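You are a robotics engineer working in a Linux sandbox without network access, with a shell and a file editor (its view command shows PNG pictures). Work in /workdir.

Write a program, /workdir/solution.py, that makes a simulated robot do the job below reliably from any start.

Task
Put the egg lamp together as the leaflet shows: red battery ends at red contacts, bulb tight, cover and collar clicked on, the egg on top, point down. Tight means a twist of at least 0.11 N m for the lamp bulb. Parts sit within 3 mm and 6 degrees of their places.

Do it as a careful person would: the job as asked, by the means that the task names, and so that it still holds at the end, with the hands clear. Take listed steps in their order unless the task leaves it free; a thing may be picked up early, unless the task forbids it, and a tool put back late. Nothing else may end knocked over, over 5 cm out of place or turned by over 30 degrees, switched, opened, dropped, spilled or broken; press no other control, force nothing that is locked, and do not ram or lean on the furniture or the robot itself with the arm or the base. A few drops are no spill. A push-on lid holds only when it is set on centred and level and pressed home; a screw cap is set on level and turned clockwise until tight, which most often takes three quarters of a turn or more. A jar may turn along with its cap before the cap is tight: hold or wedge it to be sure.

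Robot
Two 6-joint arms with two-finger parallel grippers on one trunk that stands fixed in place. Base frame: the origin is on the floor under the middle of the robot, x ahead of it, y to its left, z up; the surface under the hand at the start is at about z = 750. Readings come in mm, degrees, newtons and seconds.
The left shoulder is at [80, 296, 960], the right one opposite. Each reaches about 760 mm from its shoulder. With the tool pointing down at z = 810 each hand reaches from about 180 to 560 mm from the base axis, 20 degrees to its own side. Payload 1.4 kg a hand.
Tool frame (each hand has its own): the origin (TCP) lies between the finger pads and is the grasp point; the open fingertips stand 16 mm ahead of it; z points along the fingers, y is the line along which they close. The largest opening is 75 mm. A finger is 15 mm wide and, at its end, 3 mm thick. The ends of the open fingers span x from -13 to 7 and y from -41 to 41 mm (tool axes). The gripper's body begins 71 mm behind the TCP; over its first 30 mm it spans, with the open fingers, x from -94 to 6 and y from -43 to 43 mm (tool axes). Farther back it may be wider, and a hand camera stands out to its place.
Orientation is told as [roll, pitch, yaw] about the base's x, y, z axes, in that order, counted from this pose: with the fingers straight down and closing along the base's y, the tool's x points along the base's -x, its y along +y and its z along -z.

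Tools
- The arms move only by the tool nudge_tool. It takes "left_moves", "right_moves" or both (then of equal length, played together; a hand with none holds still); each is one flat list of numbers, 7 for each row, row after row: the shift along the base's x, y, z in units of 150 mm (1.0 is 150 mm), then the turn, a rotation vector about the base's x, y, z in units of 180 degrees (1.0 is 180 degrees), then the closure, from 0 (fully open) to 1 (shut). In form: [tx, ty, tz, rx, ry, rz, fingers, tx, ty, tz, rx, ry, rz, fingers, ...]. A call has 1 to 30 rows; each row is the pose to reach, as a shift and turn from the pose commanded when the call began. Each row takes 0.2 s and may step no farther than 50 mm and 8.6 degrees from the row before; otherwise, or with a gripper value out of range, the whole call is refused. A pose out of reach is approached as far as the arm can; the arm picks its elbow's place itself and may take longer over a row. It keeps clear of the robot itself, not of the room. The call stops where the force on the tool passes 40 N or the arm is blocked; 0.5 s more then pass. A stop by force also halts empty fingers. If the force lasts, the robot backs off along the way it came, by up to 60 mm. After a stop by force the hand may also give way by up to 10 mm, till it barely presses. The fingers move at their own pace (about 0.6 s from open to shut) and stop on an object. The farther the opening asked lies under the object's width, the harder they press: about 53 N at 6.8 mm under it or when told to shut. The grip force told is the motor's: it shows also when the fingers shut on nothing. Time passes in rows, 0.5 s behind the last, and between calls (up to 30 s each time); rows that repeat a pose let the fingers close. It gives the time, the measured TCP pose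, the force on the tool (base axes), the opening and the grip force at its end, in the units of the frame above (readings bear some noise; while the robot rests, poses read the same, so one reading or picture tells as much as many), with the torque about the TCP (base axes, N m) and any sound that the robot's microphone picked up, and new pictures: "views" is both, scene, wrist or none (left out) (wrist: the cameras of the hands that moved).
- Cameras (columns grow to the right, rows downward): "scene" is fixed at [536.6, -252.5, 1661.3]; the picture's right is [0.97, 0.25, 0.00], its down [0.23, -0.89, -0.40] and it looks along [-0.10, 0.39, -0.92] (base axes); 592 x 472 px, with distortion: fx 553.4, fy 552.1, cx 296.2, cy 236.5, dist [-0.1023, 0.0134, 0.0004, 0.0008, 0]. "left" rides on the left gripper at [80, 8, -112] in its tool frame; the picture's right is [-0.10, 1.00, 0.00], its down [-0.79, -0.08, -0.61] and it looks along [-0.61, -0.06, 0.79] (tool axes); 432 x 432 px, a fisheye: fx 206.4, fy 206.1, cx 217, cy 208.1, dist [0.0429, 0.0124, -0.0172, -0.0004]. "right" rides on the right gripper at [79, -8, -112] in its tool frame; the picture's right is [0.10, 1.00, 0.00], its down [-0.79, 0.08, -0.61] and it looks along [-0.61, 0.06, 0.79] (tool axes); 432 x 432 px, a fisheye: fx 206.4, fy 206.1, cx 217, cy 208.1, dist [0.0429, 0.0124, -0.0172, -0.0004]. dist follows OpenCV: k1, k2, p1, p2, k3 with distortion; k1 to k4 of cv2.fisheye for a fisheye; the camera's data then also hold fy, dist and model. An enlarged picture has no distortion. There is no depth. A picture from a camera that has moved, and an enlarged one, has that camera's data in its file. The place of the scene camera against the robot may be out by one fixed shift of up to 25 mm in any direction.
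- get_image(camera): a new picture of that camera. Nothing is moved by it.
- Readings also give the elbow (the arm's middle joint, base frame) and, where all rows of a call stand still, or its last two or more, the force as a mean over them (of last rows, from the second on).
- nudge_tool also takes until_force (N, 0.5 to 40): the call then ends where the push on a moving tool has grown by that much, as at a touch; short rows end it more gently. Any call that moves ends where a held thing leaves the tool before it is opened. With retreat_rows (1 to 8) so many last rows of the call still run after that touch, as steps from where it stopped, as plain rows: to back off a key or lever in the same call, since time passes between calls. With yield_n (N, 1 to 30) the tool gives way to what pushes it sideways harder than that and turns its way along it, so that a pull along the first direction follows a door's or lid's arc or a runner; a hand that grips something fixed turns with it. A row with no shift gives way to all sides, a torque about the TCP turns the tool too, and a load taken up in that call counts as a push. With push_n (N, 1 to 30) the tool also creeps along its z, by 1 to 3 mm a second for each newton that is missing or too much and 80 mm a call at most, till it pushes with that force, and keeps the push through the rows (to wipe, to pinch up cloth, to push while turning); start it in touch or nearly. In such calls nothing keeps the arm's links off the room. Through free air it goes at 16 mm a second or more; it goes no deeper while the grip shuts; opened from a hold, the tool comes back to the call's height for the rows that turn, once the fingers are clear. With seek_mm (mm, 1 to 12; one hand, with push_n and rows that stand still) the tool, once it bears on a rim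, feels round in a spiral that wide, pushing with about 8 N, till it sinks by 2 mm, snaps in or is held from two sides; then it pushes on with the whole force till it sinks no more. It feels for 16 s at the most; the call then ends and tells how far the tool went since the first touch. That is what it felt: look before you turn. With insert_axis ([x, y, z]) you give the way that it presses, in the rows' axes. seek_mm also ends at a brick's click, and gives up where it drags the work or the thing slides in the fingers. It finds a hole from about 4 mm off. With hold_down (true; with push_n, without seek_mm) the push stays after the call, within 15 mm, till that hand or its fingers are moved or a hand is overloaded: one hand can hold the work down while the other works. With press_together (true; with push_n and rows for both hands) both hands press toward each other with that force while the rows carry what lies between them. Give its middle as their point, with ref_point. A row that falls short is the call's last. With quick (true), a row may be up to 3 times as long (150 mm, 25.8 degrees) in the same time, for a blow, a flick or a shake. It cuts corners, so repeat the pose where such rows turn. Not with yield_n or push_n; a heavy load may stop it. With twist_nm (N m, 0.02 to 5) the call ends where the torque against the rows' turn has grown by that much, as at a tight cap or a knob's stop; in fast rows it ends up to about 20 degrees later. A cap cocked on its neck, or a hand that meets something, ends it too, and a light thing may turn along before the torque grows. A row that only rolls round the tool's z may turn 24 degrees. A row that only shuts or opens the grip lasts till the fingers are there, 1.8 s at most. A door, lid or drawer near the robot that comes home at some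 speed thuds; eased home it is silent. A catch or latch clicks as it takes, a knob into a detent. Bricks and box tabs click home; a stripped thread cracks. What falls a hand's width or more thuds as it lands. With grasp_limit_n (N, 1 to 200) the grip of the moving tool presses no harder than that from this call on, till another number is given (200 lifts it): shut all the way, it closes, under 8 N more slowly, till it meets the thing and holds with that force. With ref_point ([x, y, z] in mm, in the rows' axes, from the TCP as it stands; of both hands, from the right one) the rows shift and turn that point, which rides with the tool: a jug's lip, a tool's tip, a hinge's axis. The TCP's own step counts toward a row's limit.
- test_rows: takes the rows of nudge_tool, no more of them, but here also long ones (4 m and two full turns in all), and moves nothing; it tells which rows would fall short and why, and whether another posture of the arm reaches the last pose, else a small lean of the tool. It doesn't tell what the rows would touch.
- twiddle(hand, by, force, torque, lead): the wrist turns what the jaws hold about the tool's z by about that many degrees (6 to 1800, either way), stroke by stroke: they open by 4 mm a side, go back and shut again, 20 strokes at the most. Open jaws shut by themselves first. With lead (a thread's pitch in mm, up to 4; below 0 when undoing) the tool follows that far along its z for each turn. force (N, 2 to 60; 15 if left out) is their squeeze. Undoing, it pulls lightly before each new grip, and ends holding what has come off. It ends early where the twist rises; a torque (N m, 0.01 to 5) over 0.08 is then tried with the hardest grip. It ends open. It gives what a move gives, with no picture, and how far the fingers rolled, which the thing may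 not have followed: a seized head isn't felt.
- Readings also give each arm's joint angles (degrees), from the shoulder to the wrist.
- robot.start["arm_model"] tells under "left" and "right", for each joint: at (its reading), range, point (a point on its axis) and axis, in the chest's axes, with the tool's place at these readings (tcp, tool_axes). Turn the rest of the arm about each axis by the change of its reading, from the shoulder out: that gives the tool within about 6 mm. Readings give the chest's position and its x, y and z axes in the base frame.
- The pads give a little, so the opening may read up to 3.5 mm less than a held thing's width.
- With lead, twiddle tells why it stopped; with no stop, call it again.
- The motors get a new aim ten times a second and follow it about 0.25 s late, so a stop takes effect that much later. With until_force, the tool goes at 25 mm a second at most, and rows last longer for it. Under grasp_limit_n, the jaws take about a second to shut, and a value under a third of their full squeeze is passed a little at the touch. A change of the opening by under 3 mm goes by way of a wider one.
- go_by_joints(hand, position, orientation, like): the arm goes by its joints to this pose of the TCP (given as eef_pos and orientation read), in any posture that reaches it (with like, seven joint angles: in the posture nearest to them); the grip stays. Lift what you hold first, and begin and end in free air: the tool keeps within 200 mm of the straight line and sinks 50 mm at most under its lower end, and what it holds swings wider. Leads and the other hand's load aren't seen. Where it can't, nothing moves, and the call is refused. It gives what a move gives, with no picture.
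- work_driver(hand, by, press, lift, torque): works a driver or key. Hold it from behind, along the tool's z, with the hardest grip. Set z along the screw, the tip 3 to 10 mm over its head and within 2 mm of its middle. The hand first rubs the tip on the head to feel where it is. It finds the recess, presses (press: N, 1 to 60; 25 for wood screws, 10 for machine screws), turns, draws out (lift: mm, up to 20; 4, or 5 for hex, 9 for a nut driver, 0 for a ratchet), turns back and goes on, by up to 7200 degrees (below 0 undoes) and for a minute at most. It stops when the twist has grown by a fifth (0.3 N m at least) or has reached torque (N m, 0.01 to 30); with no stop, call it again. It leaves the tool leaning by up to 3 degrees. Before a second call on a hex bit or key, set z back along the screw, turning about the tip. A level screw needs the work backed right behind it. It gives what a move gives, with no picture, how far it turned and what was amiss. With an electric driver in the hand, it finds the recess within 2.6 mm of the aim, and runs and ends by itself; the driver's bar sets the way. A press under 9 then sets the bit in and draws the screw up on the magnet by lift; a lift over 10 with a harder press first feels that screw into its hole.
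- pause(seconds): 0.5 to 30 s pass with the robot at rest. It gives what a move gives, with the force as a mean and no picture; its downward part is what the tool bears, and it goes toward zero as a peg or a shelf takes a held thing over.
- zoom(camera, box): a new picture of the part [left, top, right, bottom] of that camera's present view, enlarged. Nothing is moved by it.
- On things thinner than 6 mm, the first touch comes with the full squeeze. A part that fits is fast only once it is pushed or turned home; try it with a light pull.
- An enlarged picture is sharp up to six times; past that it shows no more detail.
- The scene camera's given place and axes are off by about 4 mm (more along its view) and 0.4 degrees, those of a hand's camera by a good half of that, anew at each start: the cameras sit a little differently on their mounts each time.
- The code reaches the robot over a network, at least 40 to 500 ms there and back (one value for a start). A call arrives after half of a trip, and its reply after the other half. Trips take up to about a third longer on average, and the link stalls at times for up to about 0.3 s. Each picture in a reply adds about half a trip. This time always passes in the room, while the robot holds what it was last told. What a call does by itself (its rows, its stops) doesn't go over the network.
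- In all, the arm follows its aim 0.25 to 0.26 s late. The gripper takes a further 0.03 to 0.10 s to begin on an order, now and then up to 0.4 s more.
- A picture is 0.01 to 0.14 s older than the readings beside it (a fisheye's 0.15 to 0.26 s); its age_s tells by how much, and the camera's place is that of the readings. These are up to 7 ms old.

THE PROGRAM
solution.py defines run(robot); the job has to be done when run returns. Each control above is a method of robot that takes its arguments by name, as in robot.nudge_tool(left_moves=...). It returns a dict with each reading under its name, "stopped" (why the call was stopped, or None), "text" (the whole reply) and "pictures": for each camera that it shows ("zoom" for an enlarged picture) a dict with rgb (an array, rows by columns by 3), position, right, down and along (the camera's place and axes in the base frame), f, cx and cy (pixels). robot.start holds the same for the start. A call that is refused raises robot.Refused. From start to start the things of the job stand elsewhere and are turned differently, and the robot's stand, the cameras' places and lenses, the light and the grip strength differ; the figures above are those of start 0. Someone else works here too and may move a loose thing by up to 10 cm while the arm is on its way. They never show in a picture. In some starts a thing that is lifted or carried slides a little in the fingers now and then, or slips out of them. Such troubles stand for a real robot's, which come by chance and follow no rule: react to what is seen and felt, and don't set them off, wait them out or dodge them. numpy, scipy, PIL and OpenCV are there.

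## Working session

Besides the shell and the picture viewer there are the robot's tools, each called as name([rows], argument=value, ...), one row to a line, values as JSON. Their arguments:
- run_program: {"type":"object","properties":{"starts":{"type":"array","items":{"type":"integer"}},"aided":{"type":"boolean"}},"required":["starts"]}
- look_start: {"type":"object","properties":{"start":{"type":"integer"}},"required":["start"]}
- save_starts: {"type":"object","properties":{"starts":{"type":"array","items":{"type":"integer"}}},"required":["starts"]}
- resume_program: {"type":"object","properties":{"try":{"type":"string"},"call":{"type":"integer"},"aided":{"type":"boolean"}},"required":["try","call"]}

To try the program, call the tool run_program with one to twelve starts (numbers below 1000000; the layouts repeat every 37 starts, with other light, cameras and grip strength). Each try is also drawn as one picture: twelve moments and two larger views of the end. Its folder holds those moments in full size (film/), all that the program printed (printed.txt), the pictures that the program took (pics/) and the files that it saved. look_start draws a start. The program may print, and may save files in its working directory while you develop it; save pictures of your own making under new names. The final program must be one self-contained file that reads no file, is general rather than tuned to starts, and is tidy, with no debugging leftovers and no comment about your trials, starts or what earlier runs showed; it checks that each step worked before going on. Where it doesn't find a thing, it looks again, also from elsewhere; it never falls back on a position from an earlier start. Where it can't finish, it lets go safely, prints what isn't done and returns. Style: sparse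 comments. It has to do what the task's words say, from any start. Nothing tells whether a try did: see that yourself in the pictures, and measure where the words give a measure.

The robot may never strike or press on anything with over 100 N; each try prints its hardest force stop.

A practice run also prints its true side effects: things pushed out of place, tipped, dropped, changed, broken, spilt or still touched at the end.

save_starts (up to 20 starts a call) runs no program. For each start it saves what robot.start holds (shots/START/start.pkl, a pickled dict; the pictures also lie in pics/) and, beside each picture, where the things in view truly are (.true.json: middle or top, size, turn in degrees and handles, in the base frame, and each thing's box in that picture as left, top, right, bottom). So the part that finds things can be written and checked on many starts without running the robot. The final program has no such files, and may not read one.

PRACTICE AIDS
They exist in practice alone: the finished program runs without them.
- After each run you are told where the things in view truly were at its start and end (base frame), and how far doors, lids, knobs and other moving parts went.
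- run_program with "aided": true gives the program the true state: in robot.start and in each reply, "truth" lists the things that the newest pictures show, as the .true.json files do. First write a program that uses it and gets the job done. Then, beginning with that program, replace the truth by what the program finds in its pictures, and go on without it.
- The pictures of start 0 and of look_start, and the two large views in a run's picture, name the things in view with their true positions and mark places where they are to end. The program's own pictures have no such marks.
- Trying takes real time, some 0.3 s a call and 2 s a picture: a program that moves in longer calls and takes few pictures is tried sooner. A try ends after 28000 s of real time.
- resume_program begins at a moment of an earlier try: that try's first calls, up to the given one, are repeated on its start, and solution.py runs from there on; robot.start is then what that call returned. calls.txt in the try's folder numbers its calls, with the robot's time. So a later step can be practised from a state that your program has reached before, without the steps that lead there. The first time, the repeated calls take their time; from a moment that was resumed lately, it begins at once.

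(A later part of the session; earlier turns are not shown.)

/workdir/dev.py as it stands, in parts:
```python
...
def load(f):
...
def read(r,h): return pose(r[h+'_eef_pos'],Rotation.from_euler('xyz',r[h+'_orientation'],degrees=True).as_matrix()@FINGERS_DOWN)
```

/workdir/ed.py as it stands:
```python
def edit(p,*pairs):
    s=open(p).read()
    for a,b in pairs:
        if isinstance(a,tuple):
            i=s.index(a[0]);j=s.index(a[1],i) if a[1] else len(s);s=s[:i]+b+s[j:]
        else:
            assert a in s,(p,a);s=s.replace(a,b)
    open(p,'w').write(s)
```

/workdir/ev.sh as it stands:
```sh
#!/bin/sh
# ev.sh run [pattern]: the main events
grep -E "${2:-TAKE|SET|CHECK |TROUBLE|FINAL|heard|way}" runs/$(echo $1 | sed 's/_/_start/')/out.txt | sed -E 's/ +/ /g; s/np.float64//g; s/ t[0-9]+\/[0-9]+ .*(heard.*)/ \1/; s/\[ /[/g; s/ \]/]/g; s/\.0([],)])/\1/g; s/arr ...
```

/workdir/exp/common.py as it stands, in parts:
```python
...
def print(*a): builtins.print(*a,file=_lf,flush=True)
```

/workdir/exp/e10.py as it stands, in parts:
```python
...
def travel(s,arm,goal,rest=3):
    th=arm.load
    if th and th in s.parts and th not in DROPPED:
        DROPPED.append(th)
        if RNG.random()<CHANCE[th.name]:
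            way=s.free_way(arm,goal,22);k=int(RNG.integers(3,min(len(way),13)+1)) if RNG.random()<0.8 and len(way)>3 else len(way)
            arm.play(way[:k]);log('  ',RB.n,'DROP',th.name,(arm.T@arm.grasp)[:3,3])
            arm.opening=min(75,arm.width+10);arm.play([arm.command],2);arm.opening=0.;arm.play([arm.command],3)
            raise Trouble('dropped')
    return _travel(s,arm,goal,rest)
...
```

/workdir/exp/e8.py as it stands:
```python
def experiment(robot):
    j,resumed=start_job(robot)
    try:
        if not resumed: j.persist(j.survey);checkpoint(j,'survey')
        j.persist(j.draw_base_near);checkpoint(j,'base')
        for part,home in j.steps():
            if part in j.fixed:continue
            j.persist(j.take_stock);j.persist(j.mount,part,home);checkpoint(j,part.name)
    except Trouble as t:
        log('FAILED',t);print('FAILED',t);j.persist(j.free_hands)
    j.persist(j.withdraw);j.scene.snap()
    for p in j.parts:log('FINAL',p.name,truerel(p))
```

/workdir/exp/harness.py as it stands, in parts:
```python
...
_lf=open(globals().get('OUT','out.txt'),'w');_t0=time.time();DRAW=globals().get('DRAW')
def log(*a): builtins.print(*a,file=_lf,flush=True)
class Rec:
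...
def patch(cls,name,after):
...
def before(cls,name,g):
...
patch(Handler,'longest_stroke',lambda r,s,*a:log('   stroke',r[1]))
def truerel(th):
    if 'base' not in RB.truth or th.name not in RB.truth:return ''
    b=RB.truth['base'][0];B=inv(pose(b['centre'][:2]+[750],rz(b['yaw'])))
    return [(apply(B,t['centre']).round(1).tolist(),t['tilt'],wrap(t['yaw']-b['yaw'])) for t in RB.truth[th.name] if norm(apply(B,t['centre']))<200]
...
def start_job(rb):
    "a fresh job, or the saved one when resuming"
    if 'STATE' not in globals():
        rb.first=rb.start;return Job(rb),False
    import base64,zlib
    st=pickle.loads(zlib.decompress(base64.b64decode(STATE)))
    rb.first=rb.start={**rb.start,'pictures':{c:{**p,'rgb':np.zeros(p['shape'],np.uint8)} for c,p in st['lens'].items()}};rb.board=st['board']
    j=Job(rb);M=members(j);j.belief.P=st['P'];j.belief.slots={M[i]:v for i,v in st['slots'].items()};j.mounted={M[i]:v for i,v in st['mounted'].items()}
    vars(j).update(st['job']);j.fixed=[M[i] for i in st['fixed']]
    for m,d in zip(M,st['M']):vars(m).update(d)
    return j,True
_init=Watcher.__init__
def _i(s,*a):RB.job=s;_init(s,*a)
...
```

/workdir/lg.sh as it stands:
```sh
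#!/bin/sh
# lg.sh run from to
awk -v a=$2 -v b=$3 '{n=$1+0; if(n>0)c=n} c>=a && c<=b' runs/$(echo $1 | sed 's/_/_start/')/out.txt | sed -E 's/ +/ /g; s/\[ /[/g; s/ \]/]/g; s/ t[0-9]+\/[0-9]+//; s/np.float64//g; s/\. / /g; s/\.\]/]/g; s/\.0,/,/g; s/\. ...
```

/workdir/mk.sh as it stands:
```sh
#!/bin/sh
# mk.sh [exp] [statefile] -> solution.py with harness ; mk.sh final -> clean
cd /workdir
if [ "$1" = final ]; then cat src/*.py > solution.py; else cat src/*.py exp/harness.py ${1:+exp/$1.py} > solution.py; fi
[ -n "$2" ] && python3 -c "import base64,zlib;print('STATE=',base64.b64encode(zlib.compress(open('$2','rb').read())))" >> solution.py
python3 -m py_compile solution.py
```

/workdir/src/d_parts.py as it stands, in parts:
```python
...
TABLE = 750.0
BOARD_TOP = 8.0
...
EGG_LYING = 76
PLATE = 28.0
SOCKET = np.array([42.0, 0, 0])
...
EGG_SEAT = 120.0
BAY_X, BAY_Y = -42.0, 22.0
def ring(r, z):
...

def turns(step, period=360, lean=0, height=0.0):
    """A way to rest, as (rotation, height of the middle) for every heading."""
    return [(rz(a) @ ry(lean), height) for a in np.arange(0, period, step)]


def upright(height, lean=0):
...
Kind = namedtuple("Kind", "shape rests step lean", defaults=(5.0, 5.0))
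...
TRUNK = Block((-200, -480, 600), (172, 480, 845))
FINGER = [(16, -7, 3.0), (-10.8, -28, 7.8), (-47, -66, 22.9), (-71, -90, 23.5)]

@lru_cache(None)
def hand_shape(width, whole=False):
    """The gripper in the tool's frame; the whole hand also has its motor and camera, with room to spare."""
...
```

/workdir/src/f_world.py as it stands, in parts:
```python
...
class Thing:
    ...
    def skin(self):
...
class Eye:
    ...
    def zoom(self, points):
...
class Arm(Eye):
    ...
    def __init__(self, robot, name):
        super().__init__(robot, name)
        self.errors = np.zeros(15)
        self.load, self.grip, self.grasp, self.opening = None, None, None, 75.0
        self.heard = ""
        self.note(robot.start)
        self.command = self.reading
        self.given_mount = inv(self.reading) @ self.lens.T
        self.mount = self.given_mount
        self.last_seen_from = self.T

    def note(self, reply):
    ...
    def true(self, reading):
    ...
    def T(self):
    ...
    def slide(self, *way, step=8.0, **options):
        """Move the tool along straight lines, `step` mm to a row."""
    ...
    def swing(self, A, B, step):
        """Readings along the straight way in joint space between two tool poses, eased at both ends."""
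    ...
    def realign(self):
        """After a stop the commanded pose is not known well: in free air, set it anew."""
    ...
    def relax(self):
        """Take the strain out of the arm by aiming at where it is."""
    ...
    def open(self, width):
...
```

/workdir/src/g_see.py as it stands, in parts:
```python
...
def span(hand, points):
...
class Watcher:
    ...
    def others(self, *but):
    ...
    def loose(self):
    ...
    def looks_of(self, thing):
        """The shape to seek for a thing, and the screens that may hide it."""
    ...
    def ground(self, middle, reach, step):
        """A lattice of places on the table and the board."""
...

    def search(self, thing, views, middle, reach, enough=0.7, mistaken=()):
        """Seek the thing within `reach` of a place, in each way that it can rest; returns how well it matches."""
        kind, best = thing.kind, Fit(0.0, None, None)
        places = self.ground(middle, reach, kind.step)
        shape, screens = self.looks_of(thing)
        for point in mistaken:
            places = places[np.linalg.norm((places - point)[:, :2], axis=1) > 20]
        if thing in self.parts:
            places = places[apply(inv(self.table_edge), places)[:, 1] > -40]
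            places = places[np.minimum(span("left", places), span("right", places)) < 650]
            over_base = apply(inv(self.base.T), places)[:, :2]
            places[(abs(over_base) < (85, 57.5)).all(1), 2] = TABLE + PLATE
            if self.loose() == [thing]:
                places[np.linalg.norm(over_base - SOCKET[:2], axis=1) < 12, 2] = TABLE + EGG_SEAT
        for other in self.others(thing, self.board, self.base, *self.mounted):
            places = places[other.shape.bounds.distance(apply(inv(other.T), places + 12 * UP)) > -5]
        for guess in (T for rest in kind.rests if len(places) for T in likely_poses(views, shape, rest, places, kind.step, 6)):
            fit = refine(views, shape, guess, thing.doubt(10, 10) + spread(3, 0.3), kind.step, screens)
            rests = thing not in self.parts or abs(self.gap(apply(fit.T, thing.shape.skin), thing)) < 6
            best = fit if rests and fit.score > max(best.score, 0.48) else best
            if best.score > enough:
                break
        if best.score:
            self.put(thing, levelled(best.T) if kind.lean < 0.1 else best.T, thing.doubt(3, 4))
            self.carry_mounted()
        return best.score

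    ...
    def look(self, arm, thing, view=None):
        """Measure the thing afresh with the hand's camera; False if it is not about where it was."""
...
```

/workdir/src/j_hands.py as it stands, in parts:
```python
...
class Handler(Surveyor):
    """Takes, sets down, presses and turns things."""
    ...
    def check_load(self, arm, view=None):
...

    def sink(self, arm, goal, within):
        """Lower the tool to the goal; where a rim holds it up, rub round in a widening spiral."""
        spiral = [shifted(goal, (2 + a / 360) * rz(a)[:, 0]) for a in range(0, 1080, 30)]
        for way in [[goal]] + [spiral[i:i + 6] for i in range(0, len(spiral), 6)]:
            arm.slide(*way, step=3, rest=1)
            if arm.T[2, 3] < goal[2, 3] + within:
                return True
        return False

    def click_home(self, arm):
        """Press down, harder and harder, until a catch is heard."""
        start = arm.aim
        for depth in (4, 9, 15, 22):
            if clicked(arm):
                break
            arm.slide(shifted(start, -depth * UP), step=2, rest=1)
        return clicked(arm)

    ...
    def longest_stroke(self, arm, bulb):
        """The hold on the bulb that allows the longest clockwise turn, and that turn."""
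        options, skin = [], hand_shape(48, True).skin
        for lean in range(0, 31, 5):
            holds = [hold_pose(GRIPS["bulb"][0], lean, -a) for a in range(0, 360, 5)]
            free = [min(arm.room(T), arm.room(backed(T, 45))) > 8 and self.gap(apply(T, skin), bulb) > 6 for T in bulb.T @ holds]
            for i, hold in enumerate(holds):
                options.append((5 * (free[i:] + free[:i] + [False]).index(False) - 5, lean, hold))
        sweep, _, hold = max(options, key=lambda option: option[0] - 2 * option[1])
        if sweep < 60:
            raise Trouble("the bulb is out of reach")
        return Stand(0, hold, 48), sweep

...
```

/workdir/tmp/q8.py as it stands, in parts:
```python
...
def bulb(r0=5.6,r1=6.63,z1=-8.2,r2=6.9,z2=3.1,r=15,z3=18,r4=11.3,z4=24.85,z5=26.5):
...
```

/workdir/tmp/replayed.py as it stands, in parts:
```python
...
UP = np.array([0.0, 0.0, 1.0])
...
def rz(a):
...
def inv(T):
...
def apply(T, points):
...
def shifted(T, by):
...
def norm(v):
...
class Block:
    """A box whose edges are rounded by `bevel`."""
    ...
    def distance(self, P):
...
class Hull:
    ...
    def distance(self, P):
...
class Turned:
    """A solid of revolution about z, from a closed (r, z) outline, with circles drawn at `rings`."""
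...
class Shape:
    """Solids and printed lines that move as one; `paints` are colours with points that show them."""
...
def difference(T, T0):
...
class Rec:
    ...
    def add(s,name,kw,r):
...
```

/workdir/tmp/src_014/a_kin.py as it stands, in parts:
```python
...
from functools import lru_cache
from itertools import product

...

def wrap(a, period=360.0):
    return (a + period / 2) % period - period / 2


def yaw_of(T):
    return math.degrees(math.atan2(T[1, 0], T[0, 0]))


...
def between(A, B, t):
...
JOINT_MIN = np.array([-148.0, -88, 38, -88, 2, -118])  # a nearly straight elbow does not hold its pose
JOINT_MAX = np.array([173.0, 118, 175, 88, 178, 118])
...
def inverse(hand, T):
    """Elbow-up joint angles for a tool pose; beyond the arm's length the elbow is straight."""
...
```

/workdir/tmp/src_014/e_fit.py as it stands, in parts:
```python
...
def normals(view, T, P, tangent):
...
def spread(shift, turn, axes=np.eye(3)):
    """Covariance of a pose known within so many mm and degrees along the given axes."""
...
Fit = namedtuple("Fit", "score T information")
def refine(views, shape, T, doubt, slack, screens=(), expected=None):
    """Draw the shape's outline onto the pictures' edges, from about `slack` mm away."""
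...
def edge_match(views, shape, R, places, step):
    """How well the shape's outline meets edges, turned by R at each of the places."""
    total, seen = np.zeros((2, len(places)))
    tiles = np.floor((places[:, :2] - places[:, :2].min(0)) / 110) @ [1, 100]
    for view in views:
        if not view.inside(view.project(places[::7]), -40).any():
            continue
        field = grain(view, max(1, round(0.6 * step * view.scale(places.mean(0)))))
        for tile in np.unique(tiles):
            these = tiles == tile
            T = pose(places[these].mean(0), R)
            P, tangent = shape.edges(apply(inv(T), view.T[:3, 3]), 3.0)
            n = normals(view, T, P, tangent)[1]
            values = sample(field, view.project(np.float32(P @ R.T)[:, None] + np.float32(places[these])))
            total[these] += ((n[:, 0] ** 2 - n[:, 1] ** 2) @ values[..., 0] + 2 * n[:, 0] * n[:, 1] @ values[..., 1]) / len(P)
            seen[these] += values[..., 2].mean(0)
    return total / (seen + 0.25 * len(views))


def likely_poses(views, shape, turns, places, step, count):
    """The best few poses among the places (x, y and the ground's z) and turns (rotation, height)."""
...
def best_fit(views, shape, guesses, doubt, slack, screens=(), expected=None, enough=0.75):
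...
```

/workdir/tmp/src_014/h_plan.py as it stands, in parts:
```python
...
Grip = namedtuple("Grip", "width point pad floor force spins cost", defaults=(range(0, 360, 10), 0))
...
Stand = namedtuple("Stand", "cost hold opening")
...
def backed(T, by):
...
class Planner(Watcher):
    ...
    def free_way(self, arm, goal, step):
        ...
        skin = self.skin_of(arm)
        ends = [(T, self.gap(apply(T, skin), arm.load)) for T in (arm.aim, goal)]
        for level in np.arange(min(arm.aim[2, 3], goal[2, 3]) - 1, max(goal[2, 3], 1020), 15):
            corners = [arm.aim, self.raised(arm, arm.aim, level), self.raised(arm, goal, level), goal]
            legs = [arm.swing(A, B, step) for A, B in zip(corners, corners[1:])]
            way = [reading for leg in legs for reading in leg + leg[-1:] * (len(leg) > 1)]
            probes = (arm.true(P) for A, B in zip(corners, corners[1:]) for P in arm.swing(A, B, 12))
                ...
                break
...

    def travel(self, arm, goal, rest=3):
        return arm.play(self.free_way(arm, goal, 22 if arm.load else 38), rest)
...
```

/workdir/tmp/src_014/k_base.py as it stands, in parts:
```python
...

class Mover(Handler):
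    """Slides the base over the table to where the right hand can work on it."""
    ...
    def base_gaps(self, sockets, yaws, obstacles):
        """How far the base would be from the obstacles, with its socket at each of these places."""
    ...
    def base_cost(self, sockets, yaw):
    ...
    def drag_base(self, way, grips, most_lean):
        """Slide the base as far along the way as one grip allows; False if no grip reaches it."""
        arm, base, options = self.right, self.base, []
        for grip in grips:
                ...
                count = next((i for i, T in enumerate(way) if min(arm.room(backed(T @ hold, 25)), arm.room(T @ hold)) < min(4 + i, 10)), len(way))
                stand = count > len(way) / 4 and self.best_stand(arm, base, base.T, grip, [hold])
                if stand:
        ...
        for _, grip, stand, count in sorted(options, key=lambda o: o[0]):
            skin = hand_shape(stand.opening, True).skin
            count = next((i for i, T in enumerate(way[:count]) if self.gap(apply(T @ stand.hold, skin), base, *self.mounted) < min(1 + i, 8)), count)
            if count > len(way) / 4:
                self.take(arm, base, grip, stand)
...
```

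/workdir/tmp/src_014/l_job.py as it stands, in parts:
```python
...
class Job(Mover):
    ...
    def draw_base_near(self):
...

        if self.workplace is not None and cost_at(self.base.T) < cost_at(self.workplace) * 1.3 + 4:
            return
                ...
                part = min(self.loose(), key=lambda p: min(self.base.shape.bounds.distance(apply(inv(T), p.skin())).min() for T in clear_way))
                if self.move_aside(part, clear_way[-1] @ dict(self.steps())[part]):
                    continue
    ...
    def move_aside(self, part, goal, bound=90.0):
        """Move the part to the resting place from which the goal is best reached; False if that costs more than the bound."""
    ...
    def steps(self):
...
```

```bash
cd /workdir; cat > exp/e11.py <<'E'
# stress: insertions with deliberate offsets
_sink=Handler.sink;TRIED=[]
def sink(s,arm,goal,within):
    th=arm.load
    if th.name in('chimney','lens','collar') and th not in TRIED and goal[2,3]>820:
        TRIED.append(th)
        for i in range(8):
            off=(2 if i%2 else 3)*rz(i*135)[:,0]
            arm.slide(shifted(goal,off+12*UP),shifted(goal,off+10*UP),step=4,rest=3)
            n=RB.n;r=_sink(s,arm,shifted(goal,off),within);log('  ',RB.n,'SINK',th.name,off,r,RB.n-n)
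            arm.relax();arm.slide(shifted(arm.aim,15*UP),step=4,rest=2)
            view=arm.zoom(np.r_[apply(arm.T@arm.grasp,th.shape.skin),s.base.skin()]);B=s.base.T;G=arm.grasp
            s.check_load(arm,view);s.look(arm,s.base,view);goal=s.base.T@inv(B)@goal@G@inv(arm.grasp)
        arm.slide(shifted(goal,12*UP),shifted(goal,10*UP),step=4,rest=3)
    n=RB.n;r=_sink(s,arm,goal,within);log('  ',RB.n,'SINK',th.name,within,r,RB.n-n)
    return r
Handler.sink=sink
E
cat exp/e8.py >> exp/e11.py
python3 - <<'E'
from ed import edit
edit('exp/harness.py',("    return j,True\n","""    for arm in (j.left,j.right):
        if norm(difference(arm.command,arm.reading))>8: arm.opening=75.;arm.realign()
    return j,True
"""),
("def truerel(","""before(Handler,'sink',lambda s,*a:setattr(s,'n0',RB.n))
patch(Handler,'sink',lambda r,s,arm,g,w:RB.n-s.n0>1 and log('  ',RB.n,'RUB',arm.load.name,w,r,RB.n-s.n0-1))
def truerel("""))
E
./mk.sh e11 runs/014_start19/state_337.pkl
```

```text
(no output)
```

resume_program(try="014_start19", call=337, aided=true)

```text
start 19: the program ran to its end; ended at 1197 s after 175 calls; force stops 0; side effects: none; picture: runs/015_start19/film.png
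truly, at the start (base frame, mm): egg lamp base middle [608.0, -43.0, 774.0], turned 166.0 degrees; battery middle [249.0, 72.0, 774.0], turned -45.0 degrees; battery middle [292.0, 115.0, 774.0], turned -45.0 degrees; lamp chimney middle [523.0, 91.0, 797.0], turned 179.0 degrees; lens middle [381.0, 121.0, 769.0], turned 94.0 degrees; white duck egg middle [371.0, -89.0, 789.0], turned 42.0 degrees; battery cover middle [328.0, 232.0, 783.0], turned -99.0 degrees; lamp bulb middle [329.0, 31.0, 784.0], turned -123.0 degrees; rubber collar middle [442.0, 39.0, 769.0], turned -45.0 degrees; lamp parts board middle [389.0, 99.0, 765.0], turned -45.0 degrees; egg lamp leaflet middle [655.0, 270.0, 883.0], turned -57.0 degrees
truly, at the end (base frame, mm): egg lamp base middle [491.0, -177.0, 774.0], turned 138.0 degrees; battery middle [508.0, -222.0, 793.0], turned -42.0 degrees; battery middle [536.0, -188.0, 793.0], turned 139.0 degrees; lamp chimney middle [460.0, -149.0, 817.0], turned 135.0 degrees; lens middle [461.0, -148.0, 856.0], turned 60.0 degrees; white duck egg middle [460.0, -149.0, 897.0], turned 33.0 degrees; battery cover middle [522.0, -205.0, 804.0], turned 138.0 degrees; lamp bulb middle [460.0, -149.0, 808.0], turned -27.0 degrees; rubber collar middle [460.0, -149.0, 868.0], turned -63.0 degrees; boiled egg middle [154.0, 738.0, 857.0], turned 115.0 degrees; boiled egg middle [110.0, 728.0, 857.0], turned -151.0 degrees; boiled egg middle [200.0, 759.0, 853.0], turned 164.0 degrees; boiled egg middle [270.0, 786.0, 840.0], turned -44.0 degrees; boiled egg middle [228.0, 797.0, 850.0], turned -144.0 degrees; boiled egg middle [154.0, 784.0, 848.0], turned 141.0 degrees; boiled egg middle [69.0, 746.0, 850.0], turned -52.0 degrees
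truly, parts that move: timer dial turns from 0 (shut) to 355 (open) degrees: 0 at the start, 0 to 0 on the way, 0 at the end; kitchen scale tare button slides from 0 (shut) to 2 (open) mm: -0 at the start, -0 to -0 on the way, -0 at the end
```

```bash
cd /workdir; ./ev.sh 015_19 "SINK|SET|CHECK |TROUBLE|FINAL|heard|END"; ./ev.sh 015_19 "sight right base" 200 | sed 's/.*true//' | uniq -c
```

```text
 24 SINK lens [3. 0. 0.] True 6
 28 SINK lens [-1.4 1.4 0.] True 1
 39 SINK lens [-0. -3. 0.] False 7
 44 SINK lens [1.4 1.4 0.] True 1
 48 SINK lens [-3. 0. 0.] True 1
 53 SINK lens [1.4 -1.4 0.] True 1
 60 SINK lens [0. 3. 0.] True 4
 65 SINK lens [-1.4 -1.4 0.] True 1
 70 SINK lens 4 True 1
 71 SINK lens 6 True 1
 71 SET lens at [40.4 -0.3 106.8] want [42. 0. 106.]
 75 CHECK lens [40.4 -1.8 104.5] [0.1 0.3 57.3] TRUE [([41.8, 1.3, 106], 0, -79)]
 98 SINK collar [3. 0. 0.] False 7
 103 SINK collar [-1.4 1.4 0.] True 1
 114 SINK collar [-0. -3. 0.] False 7
 119 SINK collar [1.4 1.4 0.] True 1
 128 SINK collar [-3. 0. 0.] True 6
 133 SINK collar [1.4 -1.4 0.] True 1
 138 SINK collar [0. 3. 0.] True 1
 144 SINK collar [-1.4 -1.4 0.] True 2
 149 SINK collar 4 True 1
150 heard: snap
 150 SINK collar 6 True 1
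 150 SET collar at [42.1 0.4 116.5] want [42. 0. 117.5]
 153 CHECK collar [41.7 -0.7 117.] [0.1 0.2 57.3] TRUE [([41.8, -0.1, 118], 0, 159)]
 168 SINK egg 4 True 1
 169 SINK egg 6 True 1
 169 SET egg at [42.5 0.6 146.8] want [42. 0. 147.]
 173 CHECK egg [42.3 0.5 148.1] [0.2 0.6 57.3] TRUE [([41.8, -0.1, 147], 1, -105)]
FINAL collar [([41.8, -0.1, 118], 0, 159)]
FINAL battery [([-42.7, 22.1, 43], 79, -180), ([-40.8, -21.9, 43], 11, 1)]
FINAL battery [([-42.7, 22.1, 43], 79, -180), ([-40.8, -21.9, 43], 11, 1)]
FINAL lens [([41.7, -1.5, 106], 0, -78)]
FINAL cover [([-41.8, 0.1, 54], 0, 0)]
FINAL chimney [([41.8, -0.1, 67], 0, -3)]
FINAL egg [([41.8, -0.1, 147], 1, -105)]
FINAL bulb [([41.8, -0.1, 58], 0, -165)]
END 175 2903
     25  [491, -177, 774] t0 y138.0
```

```bash
cd /workdir; ./lg.sh 015_19 91 98 130;./lg.sh 015_19 107 114 130; ./lg.sh 015_19 32 39 130; grep -E "^(1|20|60|120|170) " runs/015_start19/out.txt | cut -c1-30
```

```text
91 r 2 at [480.3 -146.6 892.8] q [21 37 75 58 91 1] lag [0.3 -0.1 1.3 -0 0.2 -0.2] F [-1, -0.2, 0.7] w 55.1 23.1 
92 r 4 at [481.1 -146.7 886.9] q [21 37 77 56 91 1] lag [1 -0.3 5.4 0.3 -0.3 -0.4] F [1.1, -1, 10] w 55.1 23.5 
93 r 6 at [480 -144.9 886.7] q [21 36 78 55 91 1] lag [2 0.3 5.1 0.4 -0.6 -0.1] F [0.4, 0.5, 9.5] w 55.1 23.1 
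94 r 6 at [481.5 -146.7 886.3] q [21 37 77 56 91 1] lag [-1.1 1.2 4.7 0.5 -0.1 -0.3] F [-3.5, -1.2, 6.2] w 55.1 23.0 
95 r 6 at [480 -144.2 886.6] q [21 36 78 55 91 1] lag [2.8 0.5 5 0.4 -0.9 0] F [2, 0, 10] w 55.1 23.6 
96 r 6 at [481.7 -146.4 886.4] q [21 37 76 56 91 1] lag [-1.8 2 4.8 0.6 0 -0.3] F [-2.6, -1.1, 6.7] w 55.1 23.4 
97 r 6 at [480 -144.2 886.1] q [21 36 78 54 91 1] lag [3.8 0 4.5 0.4 -1 0] F [2.4, -0.4, 12.5] w 55.1 23.3 
98 r 6 at [481.9 -146.9 886.1] q [21 37 76 56 91 1] lag [-2.4 2 4.5 0.6 0.2 -0.5] F [-2.2, -1.1, 5.5] w 55.1 23.5 
 98 RUB collar 4 False 6
 98 SINK collar [3 0 0] False 7
107 r 3 at [475.2 -149 891.2] q [21 32 84 51 91 1] lag [-1.5 -0.1 0.1 -0 0.4 -0.1] F [-1.2, 0.9, -0.9] w 55.1 22.6 
108 r 4 at [475.2 -149.1 886] q [21 32 85 49 91 1] lag [-1.6 -0.2 5 0.1 0.1 -0.1] F [-0.4, -0.5, 10.5] w 55.1 23.3 
109 r 6 at [474.6 -147.2 885.6] q [21 31 86 48 91 1] lag [-0.1 0.5 4.6 0.3 -0.3 0.2] F [1.2, -1.4, 11.7] w 55.1 23.1 
110 r 6 at [476.2 -149.6 885.6] q [21 32 85 49 91 0] lag [-3.1 0.8 4.5 0.3 0.3 -0.2] F [-3.2, -1.1, 7.7] w 55.1 23.2 
111 r 6 at [474.8 -146.7 885.9] q [21 31 86 48 91 1] lag [0.9 0.5 4.9 0.4 -0.4 0.3] F [0.6, -0.1, 10.8] w 55.1 23.3 
112 r 6 at [477 -149.7 885.6] q [21 32 84 49 91 0] lag [-3.2 1.2 4.5 0.7 0.4 -0.2] F [-2.9, -0.7, 8.5] w 55.1 23.7 
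113 r 6 at [475.1 -146.6 886.1] q [21 31 86 48 92 0] lag [2.1 0.1 5.1 0.3 -0.6 0.3] F [0.5, -0.9, 9.8] w 55.1 23.4 
114 r 6 at [477.2 -149.3 885.6] q [21 32 84 49 91 0] lag [-3.8 2.1 4.5 0.8 0.4 -0.2] F [-3.6, -0.8, 7] w 55.1 22.2 
 114 RUB collar 4 False 6
 114 SINK collar [-0 -3 0] False 7
32 r 3 at [476.5 -150.9 887.9] q [20 29 88 46 91 2] lag [-1.1 -1.6 -1 -0.3 -0 -0.1] F [0.4, 0.9, -0.4] w 45.7 23.2 
33 r 4 at [477.2 -150.7 883.1] q [20 30 89 44 91 2] lag [-0.5 -1.5 4.3 -0.3 -0.2 -0.2] F [-0.9, -0.7, 10.9] w 45.7 22.6 
34 r 6 at [476.5 -148.3 883.4] q [21 29 89 44 91 2] lag [0.8 -0.3 4.6 -0.3 -0.4 0.1] F [-0.2, -0.9, 10.6] w 45.7 22.9 
35 r 6 at [478.2 -150.6 883.4] q [20 30 89 44 91 2] lag [-2 0.1 4.5 -0.1 -0.3 -0.1] F [-3.6, -1.2, 7] w 45.7 23.1 
36 r 6 at [476.6 -148.2 883.4] q [21 29 89 44 91 2] lag [1.8 -0.7 4.6 -0.3 -0.8 0.2] F [0.4, 0.3, 9.2] w 45.7 23.0 
37 r 6 at [478.8 -150.9 883] q [20 30 89 44 90 2] lag [-2.3 0.3 4.1 0.2 -0.3 -0.2] F [-2.8, -0.8, 7.7] w 45.7 22.9 
38 r 6 at [476.9 -148.1 882.9] q [21 29 90 43 91 2] lag [3 -1.1 4.1 -0.5 -1 0.2] F [0.7, 0.9, 11.1] w 45.7 23.1 
39 r 6 at [480.4 -151.1 883.4] q [20 30 88 45 90 2] lag [-1.5 0.6 4.5 0.2 0 -0.2] F [-2.1, 0, 7.7] w 45.7 22.8 
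 39 RUB lens 4 False 6
 39 SINK lens [-0 -3 0] False 7
20 t927/2312 r 6 at [ 480.4 -1
60 t994/2523 r 6 at [ 476.9 -1
120 t1102/2717 r 4 at [ 478.3 
170 t1188/2887 r 1 at [ 478.  
```

```bash
cd /workdir; cat > tmp/e1.py <<'E'
from ed import edit
edit('src/j_hands.py',
(("    def sink(","    def click_home"),'''    def sink(self, arm, goal, within):
        """Lower the tool to the goal; where a rim holds it up, rub lightly round in a widening spiral."""
        way = [goal]
        for first in range(0, 1350, 150):
            arm.slide(*way, step=3, rest=1)
            short = arm.T[2, 3] - goal[2, 3]
            if short < within:
                return True
            arc = [shifted(goal, (2 + a / 400) * rz(a)[:, 0]) for a in range(first, first + 180, 30)]
            way = [shifted(T, (short - 1.5) * UP) for T in arc] + arc[-1:]
        return False

'''))
E
./py tmp/e1.py; awk 'length>120{print FILENAME":"FNR": "$0}' src/*.py; python3 -m pyflakes --version; cat src/*.py > tmp/all.py; python3 - <<'E'
import ast,re,collections
s=open('/workdir/tmp/all.py').read();t=ast.parse(s)
names=set()
for n in ast.walk(t):
    if isinstance(n,(ast.FunctionDef,ast.ClassDef)):names.add(n.name)
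    if isinstance(n,ast.Name) and isinstance(n.ctx,ast.Store):names.add(n.id)
    if isinstance(n,ast.Attribute) and isinstance(n.ctx,ast.Store):names.add(n.attr)
    if isinstance(n,ast.arg):names.add(n.arg)
print([n for n in names if len(re.findall(r'\b'+n+r'\b',s))<2])
E
```

```text
src/d_parts.py:48:     return Shape(solids, step=4.0, paints=[("wood", [(x, y, BOARD_TOP) for x in (-110, -37, 37, 110) for y in (-140, -70, 0, 70, 135)])])
src/d_parts.py:52:     lines = [[(s * 85, -90, 16), (s * 85, 90, 16)] for s in (1, -1)] + [[(-65, s * 110, 16), (65, s * 110, 16)] for s in (1, -1)]
src/d_parts.py:58:     return Shape([Turned(np.c_[22.7 * np.sin(t) * (1 + 0.105 * np.cos(t)), 31 * np.cos(t)])], paints=[("plain", ring(15, 3))])
src/d_parts.py:75:     "battery": Kind(Shape([Turned([(0, -25), (12.3, -25), (13, -24.1), (13, 22.8), (0, 22.8)], [(12.3, -25), (13, 8), (13, 22.8)]),
src/d_parts.py:88:     "chimney": Kind(Shape([Turned([(27, -39), (27, 39), (25.5, 39), (24.3, 35), (24.3, 28), (19, 28), (19, 25), (24.5, 25), (24.5, -39)],
src/d_parts.py:95:                  [upright(26.5), turns(20, lean=80, height=14.5), turns(30, lean=122, height=21) + turns(45, lean=157, height=26)],
src/d_parts.py:108:         slices = [[(x, s * (width / 2 + y), z) for x, y in ((6, 0), (6, thick), (back / 2, 0.8 * thick), (back, 0.4 * thick), (back, 0))]
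src/d_parts.py:112:         solids += [Block((-98, -54, -200), (10, 54, -62)), Block((10, -20, -145), (57, 20, -105)), Block((57, -34, -152), (116, 34, -93))]
src/d_parts.py:119:         lines += [[(6, s * (w + 3.1), 15), (6, s * (w + 7.8), -10.8)], [(6, s * (w + 7.8), -10.8), (6, s * (w + 22.9), -47)],
src/e_fit.py:100:     lines = u[:, None, None] + n[:, None, None] * d[:, None] + t[:, None, None] * np.array([-1.5, 0, 1.5])[:, None, None]
src/e_fit.py:178:             total[these] += ((n[:, 0] ** 2 - n[:, 1] ** 2) @ values[..., 0] + 2 * n[:, 0] * n[:, 1] @ values[..., 1]) / len(P)
src/f_world.py:152:         body = TRUNK.distance(apply(T, hand_shape(45, True).skin[::5]) - self.errors[6:9]).min() if T[0, 3] < 370 else 99
src/f_world.py:223:         n = max(np.linalg.norm(d[:, :3], axis=1).max() / step, np.linalg.norm(d[:, 3:], axis=1).max() / min(0.5 * step, 7.5))
src/f_world.py:232:             self.note(self.robot.go_by_joints(hand=self.name, position=self.command[:3, 3].tolist(), orientation=angles.tolist(),
src/g_see.py:77:             tabs = np.array([[(BAY_X + end * 27.8, bay * BAY_Y + y, z) for y in (-3, 3) for z in (36, 44)] for end in (1, -1)])
src/g_see.py:127:         for guess in (T for rest in kind.rests if len(places) for T in likely_poses(views, shape, rest, places, kind.step, 6)):
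src/g_see.py:155:         fit = best_fit(views, line, likely_poses(views, line, slants, places, 4, 4), spread((5, 5, 1), (0.1, 0.1, 2)), 4)
src/g_see.py:178:         fit = best_fit([view], shape, likely_poses([view], shape, slants, places, 6, 6) + [T], spread(30, 5), 8, screens)
src/g_see.py:201:             other = best_fit([view], thing.shape, likely_poses([view], thing.shape, slants, places, 1, 5), doubt, 1.5, screens, thing.T)
src/h_plan.py:9:     "cover": [Grip(11.6, (0, 0, 18), (-2, 0, 8), 10.5, 200, (90, 270)), Grip(40.6, (0, 0, 18), (-2, 0, 8), 10.5, 200, (0, 180))],
src/h_plan.py:18:              for width, spins in ((14, range(-30, 31, 10)), (2, (80, 90, 100))) for x in (-27.8, 27.8) for y in (-BAY_Y, BAY_Y)]
src/h_plan.py:69:                 gap = self.gap(np.concatenate([apply(P, skin) for P in (tool, between(tool, drawn, 0.3), drawn)]), thing)
src/h_plan.py:71:                 if gap > 1.5 and total < best.cost and (thing is arm.load or thing.shape.distance(apply(hold, skin)).min() > 2):
src/h_plan.py:113:             if all(self.gap(apply(P, skin), arm.load) >= min([20] + [gap - 1.5 + 0.2 * norm(P[:2, 3] - T[:2, 3]) for T, gap in ends])
src/j_hands.py:145:             free = [min(arm.room(T), arm.room(backed(T, 45))) > 8 and self.gap(apply(T, skin), bulb) > 6 for T in bulb.T @ holds]
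src/k_base.py:26:         return (np.maximum(span("right", sockets) - 435, 0) / 32) ** 2 + (np.maximum(span("right", bays) - 450, 0) / 40) ** 2
src/k_base.py:35:             costs = self.base_cost(places, yaw + turn) + abs(turn) / 60 + span("left", places) / 100 - np.minimum(gaps, 30) / 12
src/k_base.py:62:                 count = next((i for i, T in enumerate(way) if min(arm.room(backed(T @ hold, 25)), arm.room(T @ hold)) < min(4 + i, 10)), len(way))
src/k_base.py:68:             count = next((i for i, T in enumerate(way[:count]) if self.gap(apply(T @ stand.hold, skin), base, *self.mounted) < min(1 + i, 8)), count)
src/k_base.py:84:             return min(20, self.base_gaps(start + np.outer(steps, rz(inward + a)[:, 0]), np.array(yaw_of(self.base.T)), obstacles)[2:].min()) - abs(a) / 8
src/l_job.py:32:                 part = min(self.loose(), key=lambda p: min(self.base.shape.bounds.distance(apply(inv(T), p.skin())).min() for T in clear_way))
src/l_job.py:72:         """Move the part to the resting place from which the goal is best reached; False if that costs more than the bound."""
src/l_job.py:89:         return bool(gaps) and gaps[neighbour] < 60 and self.move_aside(neighbour, self.base.T @ dict(self.steps())[neighbour])
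src/l_job.py:204:         print("Not done: %s (%s)." % (", ".join(part.name for part, _ in job.steps() if part not in job.fixed), trouble))
['wrap', 'risen']
python3.13: No module named pyflakes
```

```bash
cd /workdir; cp -r src tmp/src_015; cat > tmp/e1.py <<'E'
from ed import edit
edit('src/a_kin.py',(("def wrap(","def yaw_of"),""))
edit('exp/harness.py',("def log(","def wrap(a,period=360.0):return (a+period/2)%period-period/2\ndef log("))
edit('src/d_parts.py',
(("    return Shape(solids, step=4.0,","def turns("),'''    wood = [(x, y, BOARD_TOP) for x in (-110, -37, 37, 110) for y in (-140, -70, 0, 70, 135)]
    return Shape(solids, step=4.0, paints=[("wood", wood)])


def scale_shape():
    lines = [[(s * 85, -90, 16), (s * 85, 90, 16)] for s in (1, -1)]
    lines += [[(-65, s * 110, 16), (65, s * 110, 16)] for s in (1, -1)]
    return Shape([Block((-85, -110, 0), (85, 110, 16), drawn=False)], lines, 8.0, [("plain", ring(70, 18))])


def battery_shape():
    cell = Turned([(0, -25), (12.3, -25), (13, -24.1), (13, 22.8), (0, 22.8)], [(12.3, -25), (13, 8), (13, 22.8)])
    nub = Turned([(0, 22.8), (3, 22.8), (3, 25), (0, 25)], drawn=False)
    return Shape([cell, nub], paints=[("red", ring(9, 19)), ("plain", ring(6, -13))])


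def cover_shape():
    box, handle = Block((-33.4, -43.5, -26), (33.4, 43.5, 7.3), 1.0), Block((-6, -21.5, 6), (6, 21.5, 26), 2.0)
    return Shape([box, handle], paints=[("plain", ring(28, 7))])


def bulb_shape():
    thread = Turned([(0, -26.5), (5.6, -26.5), (6.5, -25), (6.5, -8.5), (0, -8.5)])
    glass = Turned([(0, -8.5), (7.6, -8.5), (15, 1.5), (15, 16.5), (11, 23.5), (0, 26.5)])
    return Shape([thread, glass], step=1.5, paints=[("plain", ring(8, 13))])


def chimney_shape():
    wall = [(27, -39), (27, 39), (25.5, 39), (24.3, 35), (24.3, 28), (19, 28), (19, 25), (24.5, 25), (24.5, -39)]
    return Shape([Turned(wall, [(27, 39), (19, 28)])])


def lens_shape():
    body = [(23.5, -11), (23.5, 11), (18.2, 11), (18.2, 0.5), (0, 0.5), (0, -11)]
    return Shape([Turned(body, [(23.5, 11), (18.2, 11), (18.2, 0.5)])], paints=[("brass", ring(21, 10))])


def collar_shape():
    wall = [(28, -11), (28, 11), (18.1, 11), (12.5, 5), (12.5, 1), (24.3, 1), (24.3, -11)]
    return Shape([Turned(wall, [(28, 11), (18.1, 11), (12.5, 5)])], paints=[("red", ring(23, 10))])


def egg_shape():
    t = np.linspace(0, np.pi, 33)
    shell = Turned(np.c_[22.7 * np.sin(t) * (1 + 0.105 * np.cos(t)), 31 * np.cos(t)])
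    return Shape([shell], paints=[("plain", ring(15, 3))])


'''),
(('    "battery": Kind(','TRUNK ='),'''    "battery": Kind(battery_shape(), [turns(20, lean=90, height=15), upright(25) + upright(25, 180)], 4.0, 1.0),
    "cover": Kind(cover_shape(), [turns(15, 180, height=26)]),
    "bulb": Kind(bulb_shape(), [upright(26.5), turns(20, lean=80, height=14.5),
                                turns(30, lean=122, height=21) + turns(45, lean=157, height=26)], 4.0, 1.5),
    "chimney": Kind(chimney_shape(), [upright(39), turns(15, lean=90, height=27)]),
    "lens": Kind(lens_shape(), [upright(11)], 4.0),
    "collar": Kind(collar_shape(), [upright(11)]),
    "egg": Kind(egg_shape(), [upright(31), turns(30, lean=EGG_LYING, height=22)]),
}

'''),
(("@lru_cache(None)\ndef hand_shape",None),'''def finger_section(back, thick):
    return (6, 0), (6, thick), (back / 2, 0.8 * thick), (back, 0.4 * thick), (back, 0)


@lru_cache(None)
def hand_shape(width, whole=False):
    """The gripper in the tool's frame; the whole hand also has its motor and camera, with room to spare."""
    solids = [Block((-94, -50, -120), (8, 50, -66))]
    for s in (1, -1):
        slices = [[(x, s * (width / 2 + y), z) for x, y in finger_section(back, thick)] for z, back, thick in FINGER]
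        solids += map(Hull, slices, slices[1:], (3, 9, 14))
    if whole:
        solids += [Block((-98, -54, -200), (10, 54, -62)), Block((10, -20, -145), (57, 20, -105)),
                   Block((57, -34, -152), (116, 34, -93))]
    return Shape(solids)


def finger_edges(width):
    w, lines = width / 2, []
    for s in (1, -1):
        knuckle = (6, s * (w + 7.8), -10.8)
        lines += [[(6, s * (w + 3.1), 15), knuckle], [knuckle, (6, s * (w + 22.9), -47)],
                  [(5, s * w, 16), (-7, s * w, 16)], [(-7, s * w, 16), (-18, s * w, 0)]]
        lines += [[(6, s * (w + 0.2), 16), (6, s * (w + 2.3), 16)]] * 3
    return Shape([], lines)
'''))
edit('src/e_fit.py',
("""    lines = u[:, None, None] + n[:, None, None] * d[:, None] + t[:, None, None] * np.array([-1.5, 0, 1.5])[:, None, None]
""","""    sideways = t[:, None, None] * np.array([-1.5, 0, 1.5])[:, None, None]
    lines = u[:, None, None] + n[:, None, None] * d[:, None] + sideways
"""),
("""            n = normals(view, T, P, tangent)[1]
""","""            nx, ny = normals(view, T, P, tangent)[1].T
"""),
("((n[:, 0] ** 2 - n[:, 1] ** 2) @ values[..., 0] + 2 * n[:, 0] * n[:, 1] @ values[..., 1])","((nx * nx - ny * ny) @ values[..., 0] + 2 * nx * ny @ values[..., 1])"))
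edit('src/f_world.py',
("""        body = TRUNK.distance(apply(T, hand_shape(45, True).skin[::5]) - self.errors[6:9]).min() if T[0, 3] < 370 else 99
        return min(((q - JOINT_MIN) * (1, 1, 2, 1, 1, 1)).min(), (JOINT_MAX - q).min(), body)
""","""        room = min(((q - JOINT_MIN) * (1, 1, 2, 1, 1, 1)).min(), (JOINT_MAX - q).min())
        if T[0, 3] < 370:
            room = min(room, TRUNK.distance(apply(T, hand_shape(45, True).skin[::5]) - self.errors[6:9]).min())
        return room
"""),
("""        n = max(np.linalg.norm(d[:, :3], axis=1).max() / step, np.linalg.norm(d[:, 3:], axis=1).max() / min(0.5 * step, 7.5))
""","""        shift, turn = np.linalg.norm(d.reshape(-1, 2, 3), axis=2).max(0)
        n = max(shift / step, turn / min(0.5 * step, 7.5))
"""),
("""        self.command = self.reading
        try:
            self.note(self.robot.go_by_joints(hand=self.name, position=self.command[:3, 3].tolist(), orientation=angles.tolist(),
                                              like=np.insert(inverse(self.name, self.command), 2, 0).tolist()))
""","""        posture = np.insert(inverse(self.name, self.reading), 2, 0)
        self.command = self.reading
        try:
            self.note(self.robot.go_by_joints(hand=self.name, position=self.command[:3, 3].tolist(),
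                                              orientation=angles.tolist(), like=posture.tolist()))
"""))
edit('src/g_see.py',
("""            tabs = np.array([[(BAY_X + end * 27.8, bay * BAY_Y + y, z) for y in (-3, 3) for z in (36, 44)] for end in (1, -1)])
""","""            tabs = [[(BAY_X + end * 27.8, bay * BAY_Y + y, z) for y in (-3, 3) for z in (36, 44)] for end in (1, -1)]
"""),
(("    def search(","            fit = refine(views, shape, guess"),'''    def hiding_places(self, thing, middle, reach, mistaken):
        """Where the thing may have come to rest, except for the places where something was mistaken for it."""
        places = self.ground(middle, reach, thing.kind.step)
        for point in mistaken:
            places = places[np.linalg.norm((places - point)[:, :2], axis=1) > 20]
        if thing in self.parts:
            places = places[apply(inv(self.table_edge), places)[:, 1] > -40]
            places = places[np.minimum(span("left", places), span("right", places)) < 650]
            over_base = apply(inv(self.base.T), places)[:, :2]
            places[(abs(over_base) < (85, 57.5)).all(1), 2] = TABLE + PLATE
            if self.loose() == [thing]:
                places[np.linalg.norm(over_base - SOCKET[:2], axis=1) < 12, 2] = TABLE + EGG_SEAT
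        for other in self.others(thing, self.board, self.base, *self.mounted):
            places = places[other.shape.bounds.distance(apply(inv(other.T), places + 12 * UP)) > -5]
        return places

    def search(self, thing, views, middle, reach, enough=0.7, mistaken=()):
        """Seek the thing within `reach` of a place, in each way that it can rest; returns how well it matches."""
        kind, best = thing.kind, Fit(0.0, None, None)
        places = self.hiding_places(thing, middle, reach, mistaken)
        if not len(places):
            return 0.0
        shape, screens = self.looks_of(thing)
        for guess in (T for rest in kind.rests for T in likely_poses(views, shape, rest, places, kind.step, 6)):
'''),
("""        fit = best_fit(views, line, likely_poses(views, line, slants, places, 4, 4), spread((5, 5, 1), (0.1, 0.1, 2)), 4)
""","""        guesses = likely_poses(views, line, slants, places, 4, 4)
        fit = best_fit(views, line, guesses, spread((5, 5, 1), (0.1, 0.1, 2)), 4)
"""),
("""        fit = best_fit([view], shape, likely_poses([view], shape, slants, places, 6, 6) + [T], spread(30, 5), 8, screens)
""","""        guesses = likely_poses([view], shape, slants, places, 6, 6) + [T]
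        fit = best_fit([view], shape, guesses, spread(30, 5), 8, screens)
"""),
("""            other = best_fit([view], thing.shape, likely_poses([view], thing.shape, slants, places, 1, 5), doubt, 1.5, screens, thing.T)
""","""            guesses = likely_poses([view], thing.shape, slants, places, 1, 5)
            other = best_fit([view], thing.shape, guesses, doubt, 1.5, screens, thing.T)
"""))
edit('src/h_plan.py',
("""    "cover": [Grip(11.6, (0, 0, 18), (-2, 0, 8), 10.5, 200, (90, 270)), Grip(40.6, (0, 0, 18), (-2, 0, 8), 10.5, 200, (0, 180))],
""","""    "cover": [Grip(11.6, (0, 0, 18), (-2, 0, 8), 10.5, 200, (90, 270)),
              Grip(40.6, (0, 0, 18), (-2, 0, 8), 10.5, 200, (0, 180))],
"""),
("""(2, (80, 90, 100))) for x in""","""(2, (80, 90, 100)))
             for x in"""),
("""                gap = self.gap(np.concatenate([apply(P, skin) for P in (tool, between(tool, drawn, 0.3), drawn)]), thing)
                total = cost + (max(0, 8 - min(gap, opening - grip.width - 2)) / 4) ** 2
                if gap > 1.5 and total < best.cost and (thing is arm.load or thing.shape.distance(apply(hold, skin)).min() > 2):
                    best = Stand(total, hold, opening)
""","""                swept = np.concatenate([apply(P, skin) for P in (tool, between(tool, drawn, 0.3), drawn)])
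                gap = self.gap(swept, thing)
                total = cost + (max(0, 8 - min(gap, opening - grip.width - 2)) / 4) ** 2
                if gap > 1.5 and total < best.cost:
                    if thing is arm.load or thing.shape.distance(apply(hold, skin)).min() > 2:
                        best = Stand(total, hold, opening)
"""),
("""        for level in np.arange(min(arm.aim""","""
        def clear(P):
            needed = min([20] + [gap - 1.5 + 0.2 * norm(P[:2, 3] - T[:2, 3]) for T, gap in ends])
            return self.gap(apply(P, skin), arm.load) >= needed

        for level in np.arange(min(arm.aim"""),
(("            way = [reading for leg","    def travel"),"""            if all(clear(arm.true(P)) for A, B in legs for P in arm.swing(A, B, 12)):
                break
        swings = [arm.swing(A, B, step) for A, B in legs]
        return [reading for leg in swings for reading in leg + leg[-1:] * (len(leg) > 1)]

"""),
("            legs = [arm.swing(A, B, step) for A, B in zip(corners, corners[1:])]\n","            legs = list(zip(corners, corners[1:]))\n"))
edit('src/j_hands.py',
("""        options, skin = [], hand_shape(48, True).skin
""","""        def feasible(T):
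            skin = apply(T, hand_shape(48, True).skin)
            return min(arm.room(T), arm.room(backed(T, 45))) > 8 and self.gap(skin, bulb) > 6

        options = []
"""),
(("            free = [min(arm.room","            for i, hold"),"            free = [feasible(bulb.T @ hold) for hold in holds]\n"))
edit('src/k_base.py',
("class Mover(","""def leading(checks):
    \"\"\"How many of the checks pass before the first one fails.\"\"\"
    return sum(1 for _ in takewhile(bool, checks))


class Mover("""),
("""        return (np.maximum(span("right", sockets) - 435, 0) / 32) ** 2 + (np.maximum(span("right", bays) - 450, 0) / 40) ** 2
""","""        return ((np.maximum(span("right", sockets) - 435, 0) / 32) ** 2
                + (np.maximum(span("right", bays) - 450, 0) / 40) ** 2)
"""),
("""            costs = self.base_cost(places, yaw + turn) + abs(turn) / 60 + span("left", places) / 100 - np.minimum(gaps, 30) / 12
""","""            costs = self.base_cost(places, yaw + turn) + abs(turn) / 60 + span("left", places) / 100
            costs -= np.minimum(gaps, 30) / 12
"""),
(("        arm, base, options = self.right, self.base, []","                stand = count >"),"""        def reached(i, tool):
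            return min(arm.room(backed(tool, 25)), arm.room(tool)) >= min(4 + i, 10)

        def clear(i, tool, opening):
            return self.gap(apply(tool, hand_shape(opening, True).skin), base, *self.mounted) >= min(1 + i, 8)

        arm, base, options = self.right, self.base, []
        for grip in grips:
            for hold in (hold_pose(grip, lean, spin) for lean in range(0, most_lean + 1, 5) for spin in grip.spins):
                count = leading(reached(i, T @ hold) for i, T in enumerate(way))
"""),
(("            skin = hand_shape(stand.opening","            if count > len(way) / 4:"),"""            count = leading(clear(i, T @ stand.hold, stand.opening) for i, T in enumerate(way[:count]))
"""),
(("            return min(20, self.base_gaps(start","\n        pull ="),"""            sockets = start + np.outer(steps, rz(inward + a)[:, 0])
            return min(20, self.base_gaps(sockets, np.array(yaw_of(self.base.T)), obstacles)[2:].min()) - abs(a) / 8
"""))
edit('src/a_kin.py',("import product","import product, takewhile"))
edit('src/l_job.py',
("""        if self.workplace is not None and""","""        def distance_from(way, part):
            return min(self.base.shape.bounds.distance(apply(inv(T), part.skin())).min() for T in way)

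        if self.workplace is not None and"""),
(("                part = min(self.loose(), key","                if self.move_aside"),"                part = min(self.loose(), key=lambda p: distance_from(clear_way, p))\n"),
('"""Move the part to the resting place from which the goal is best reached; False if that costs more than the bound."""','"""Move the part to the resting place from which the goal is best reached, unless that costs too much."""'),
("""        return bool(gaps) and gaps[neighbour] < 60 and self.move_aside(neighbour, self.base.T @ dict(self.steps())[neighbour])
""","""        if neighbour is None or gaps[neighbour] > 60:
            return False
        return self.move_aside(neighbour, self.base.T @ dict(self.steps())[neighbour])
"""),
("""        print("Not done: %s (%s)." % (", ".join(part.name for part, _ in job.steps() if part not in job.fixed), trouble))
""","""        missing = [part.name for part, _ in job.steps() if part not in job.fixed]
        print("Not put in place: %s (%s)." % (", ".join(missing), trouble))
"""))
E
./py tmp/e1.py; awk 'length>120{print FILENAME":"FNR": "$0}' src/*.py; grep -n "wrap(" dev.py t3.py t7.py st.py | head -3; (time ./py replay.py runs/014_start16 new:e10) 2>&1 | tail -5; diff <(sed -E 's/ t[0-9]+\/[0-9]+//' tmp/out.txt) <(sed -E 's/ t[0-9]+\/[0-9]+//' runs/014_start16/out.txt) | head -10 | cut -c1-200
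```

```text
stopped (320, 'nudge_tool')

real	1m13.054s
user	1m13.083s
sys	0m0.547s
69c69
<    35 search base 0.822541796703336 [0.82] d[-0.7 -0.1  0.3 -0.   0.1 -0.7] |err [1.  2.3 0.5] tilt 0.0 true [539.0, -30.0, 774.0] t0 y79.0
---
>    35 search base 0.82257380504652 [0.82] d[-0.7 -0.1  0.3 -0.   0.1 -0.7] |err [1.  2.3 0.5] tilt 0.0 true [539.0, -30.0, 774.0] t0 y79.0
74c74
<    37 sight right base True [0.85, 0.84, 0.84] d[-0.9  0.6 -1.   0.2 -0.   0.1] |err [0.2 2.8 0.5] tilt 0.0 true [539.0, -30.0, 774.0] t0 y79.0
---
>    37 sight right base True [0.85, 0.85, 0.85] d[-0.9  0.6 -1.   0.2 -0.   0.1] |err [0.2 2.8 0.5] tilt 0.0 true [539.0, -30.0, 774.0] t0 y79.0
82c82
<    45 search base 0.8418251736111044 [0.84] d[ 3.3  0.7  0.1  0.1  0.1 -2.5] |err [2.1 1.4 0.5] tilt 0.0 true [504.0, -74.0, 774.0] t0 y133.0
```

```bash
cd /workdir; (sed '/^def experiment/,$d; s/range(8)/range(4)/; s/rz(i\*135)/rz(RNG.random()*360)/; s/goal\[2,3\]>820/goal[2,3]>835/' exp/e11.py; sed 's/^CHANCE=.*/CHANCE=dict(battery=.25,cover=.4,bulb=.4,chimney=.6,lens=.4,collar=.4,egg=.5)/; s/RNG.integers(3,min(len(way),13)+1)/RNG.integers(min(len(way),6),min(len(way),14)+1)/' exp/e10.py) > exp/e12.py; ./mk.sh e12; cp -r src tmp/src_016
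```

```text
(no output)
```

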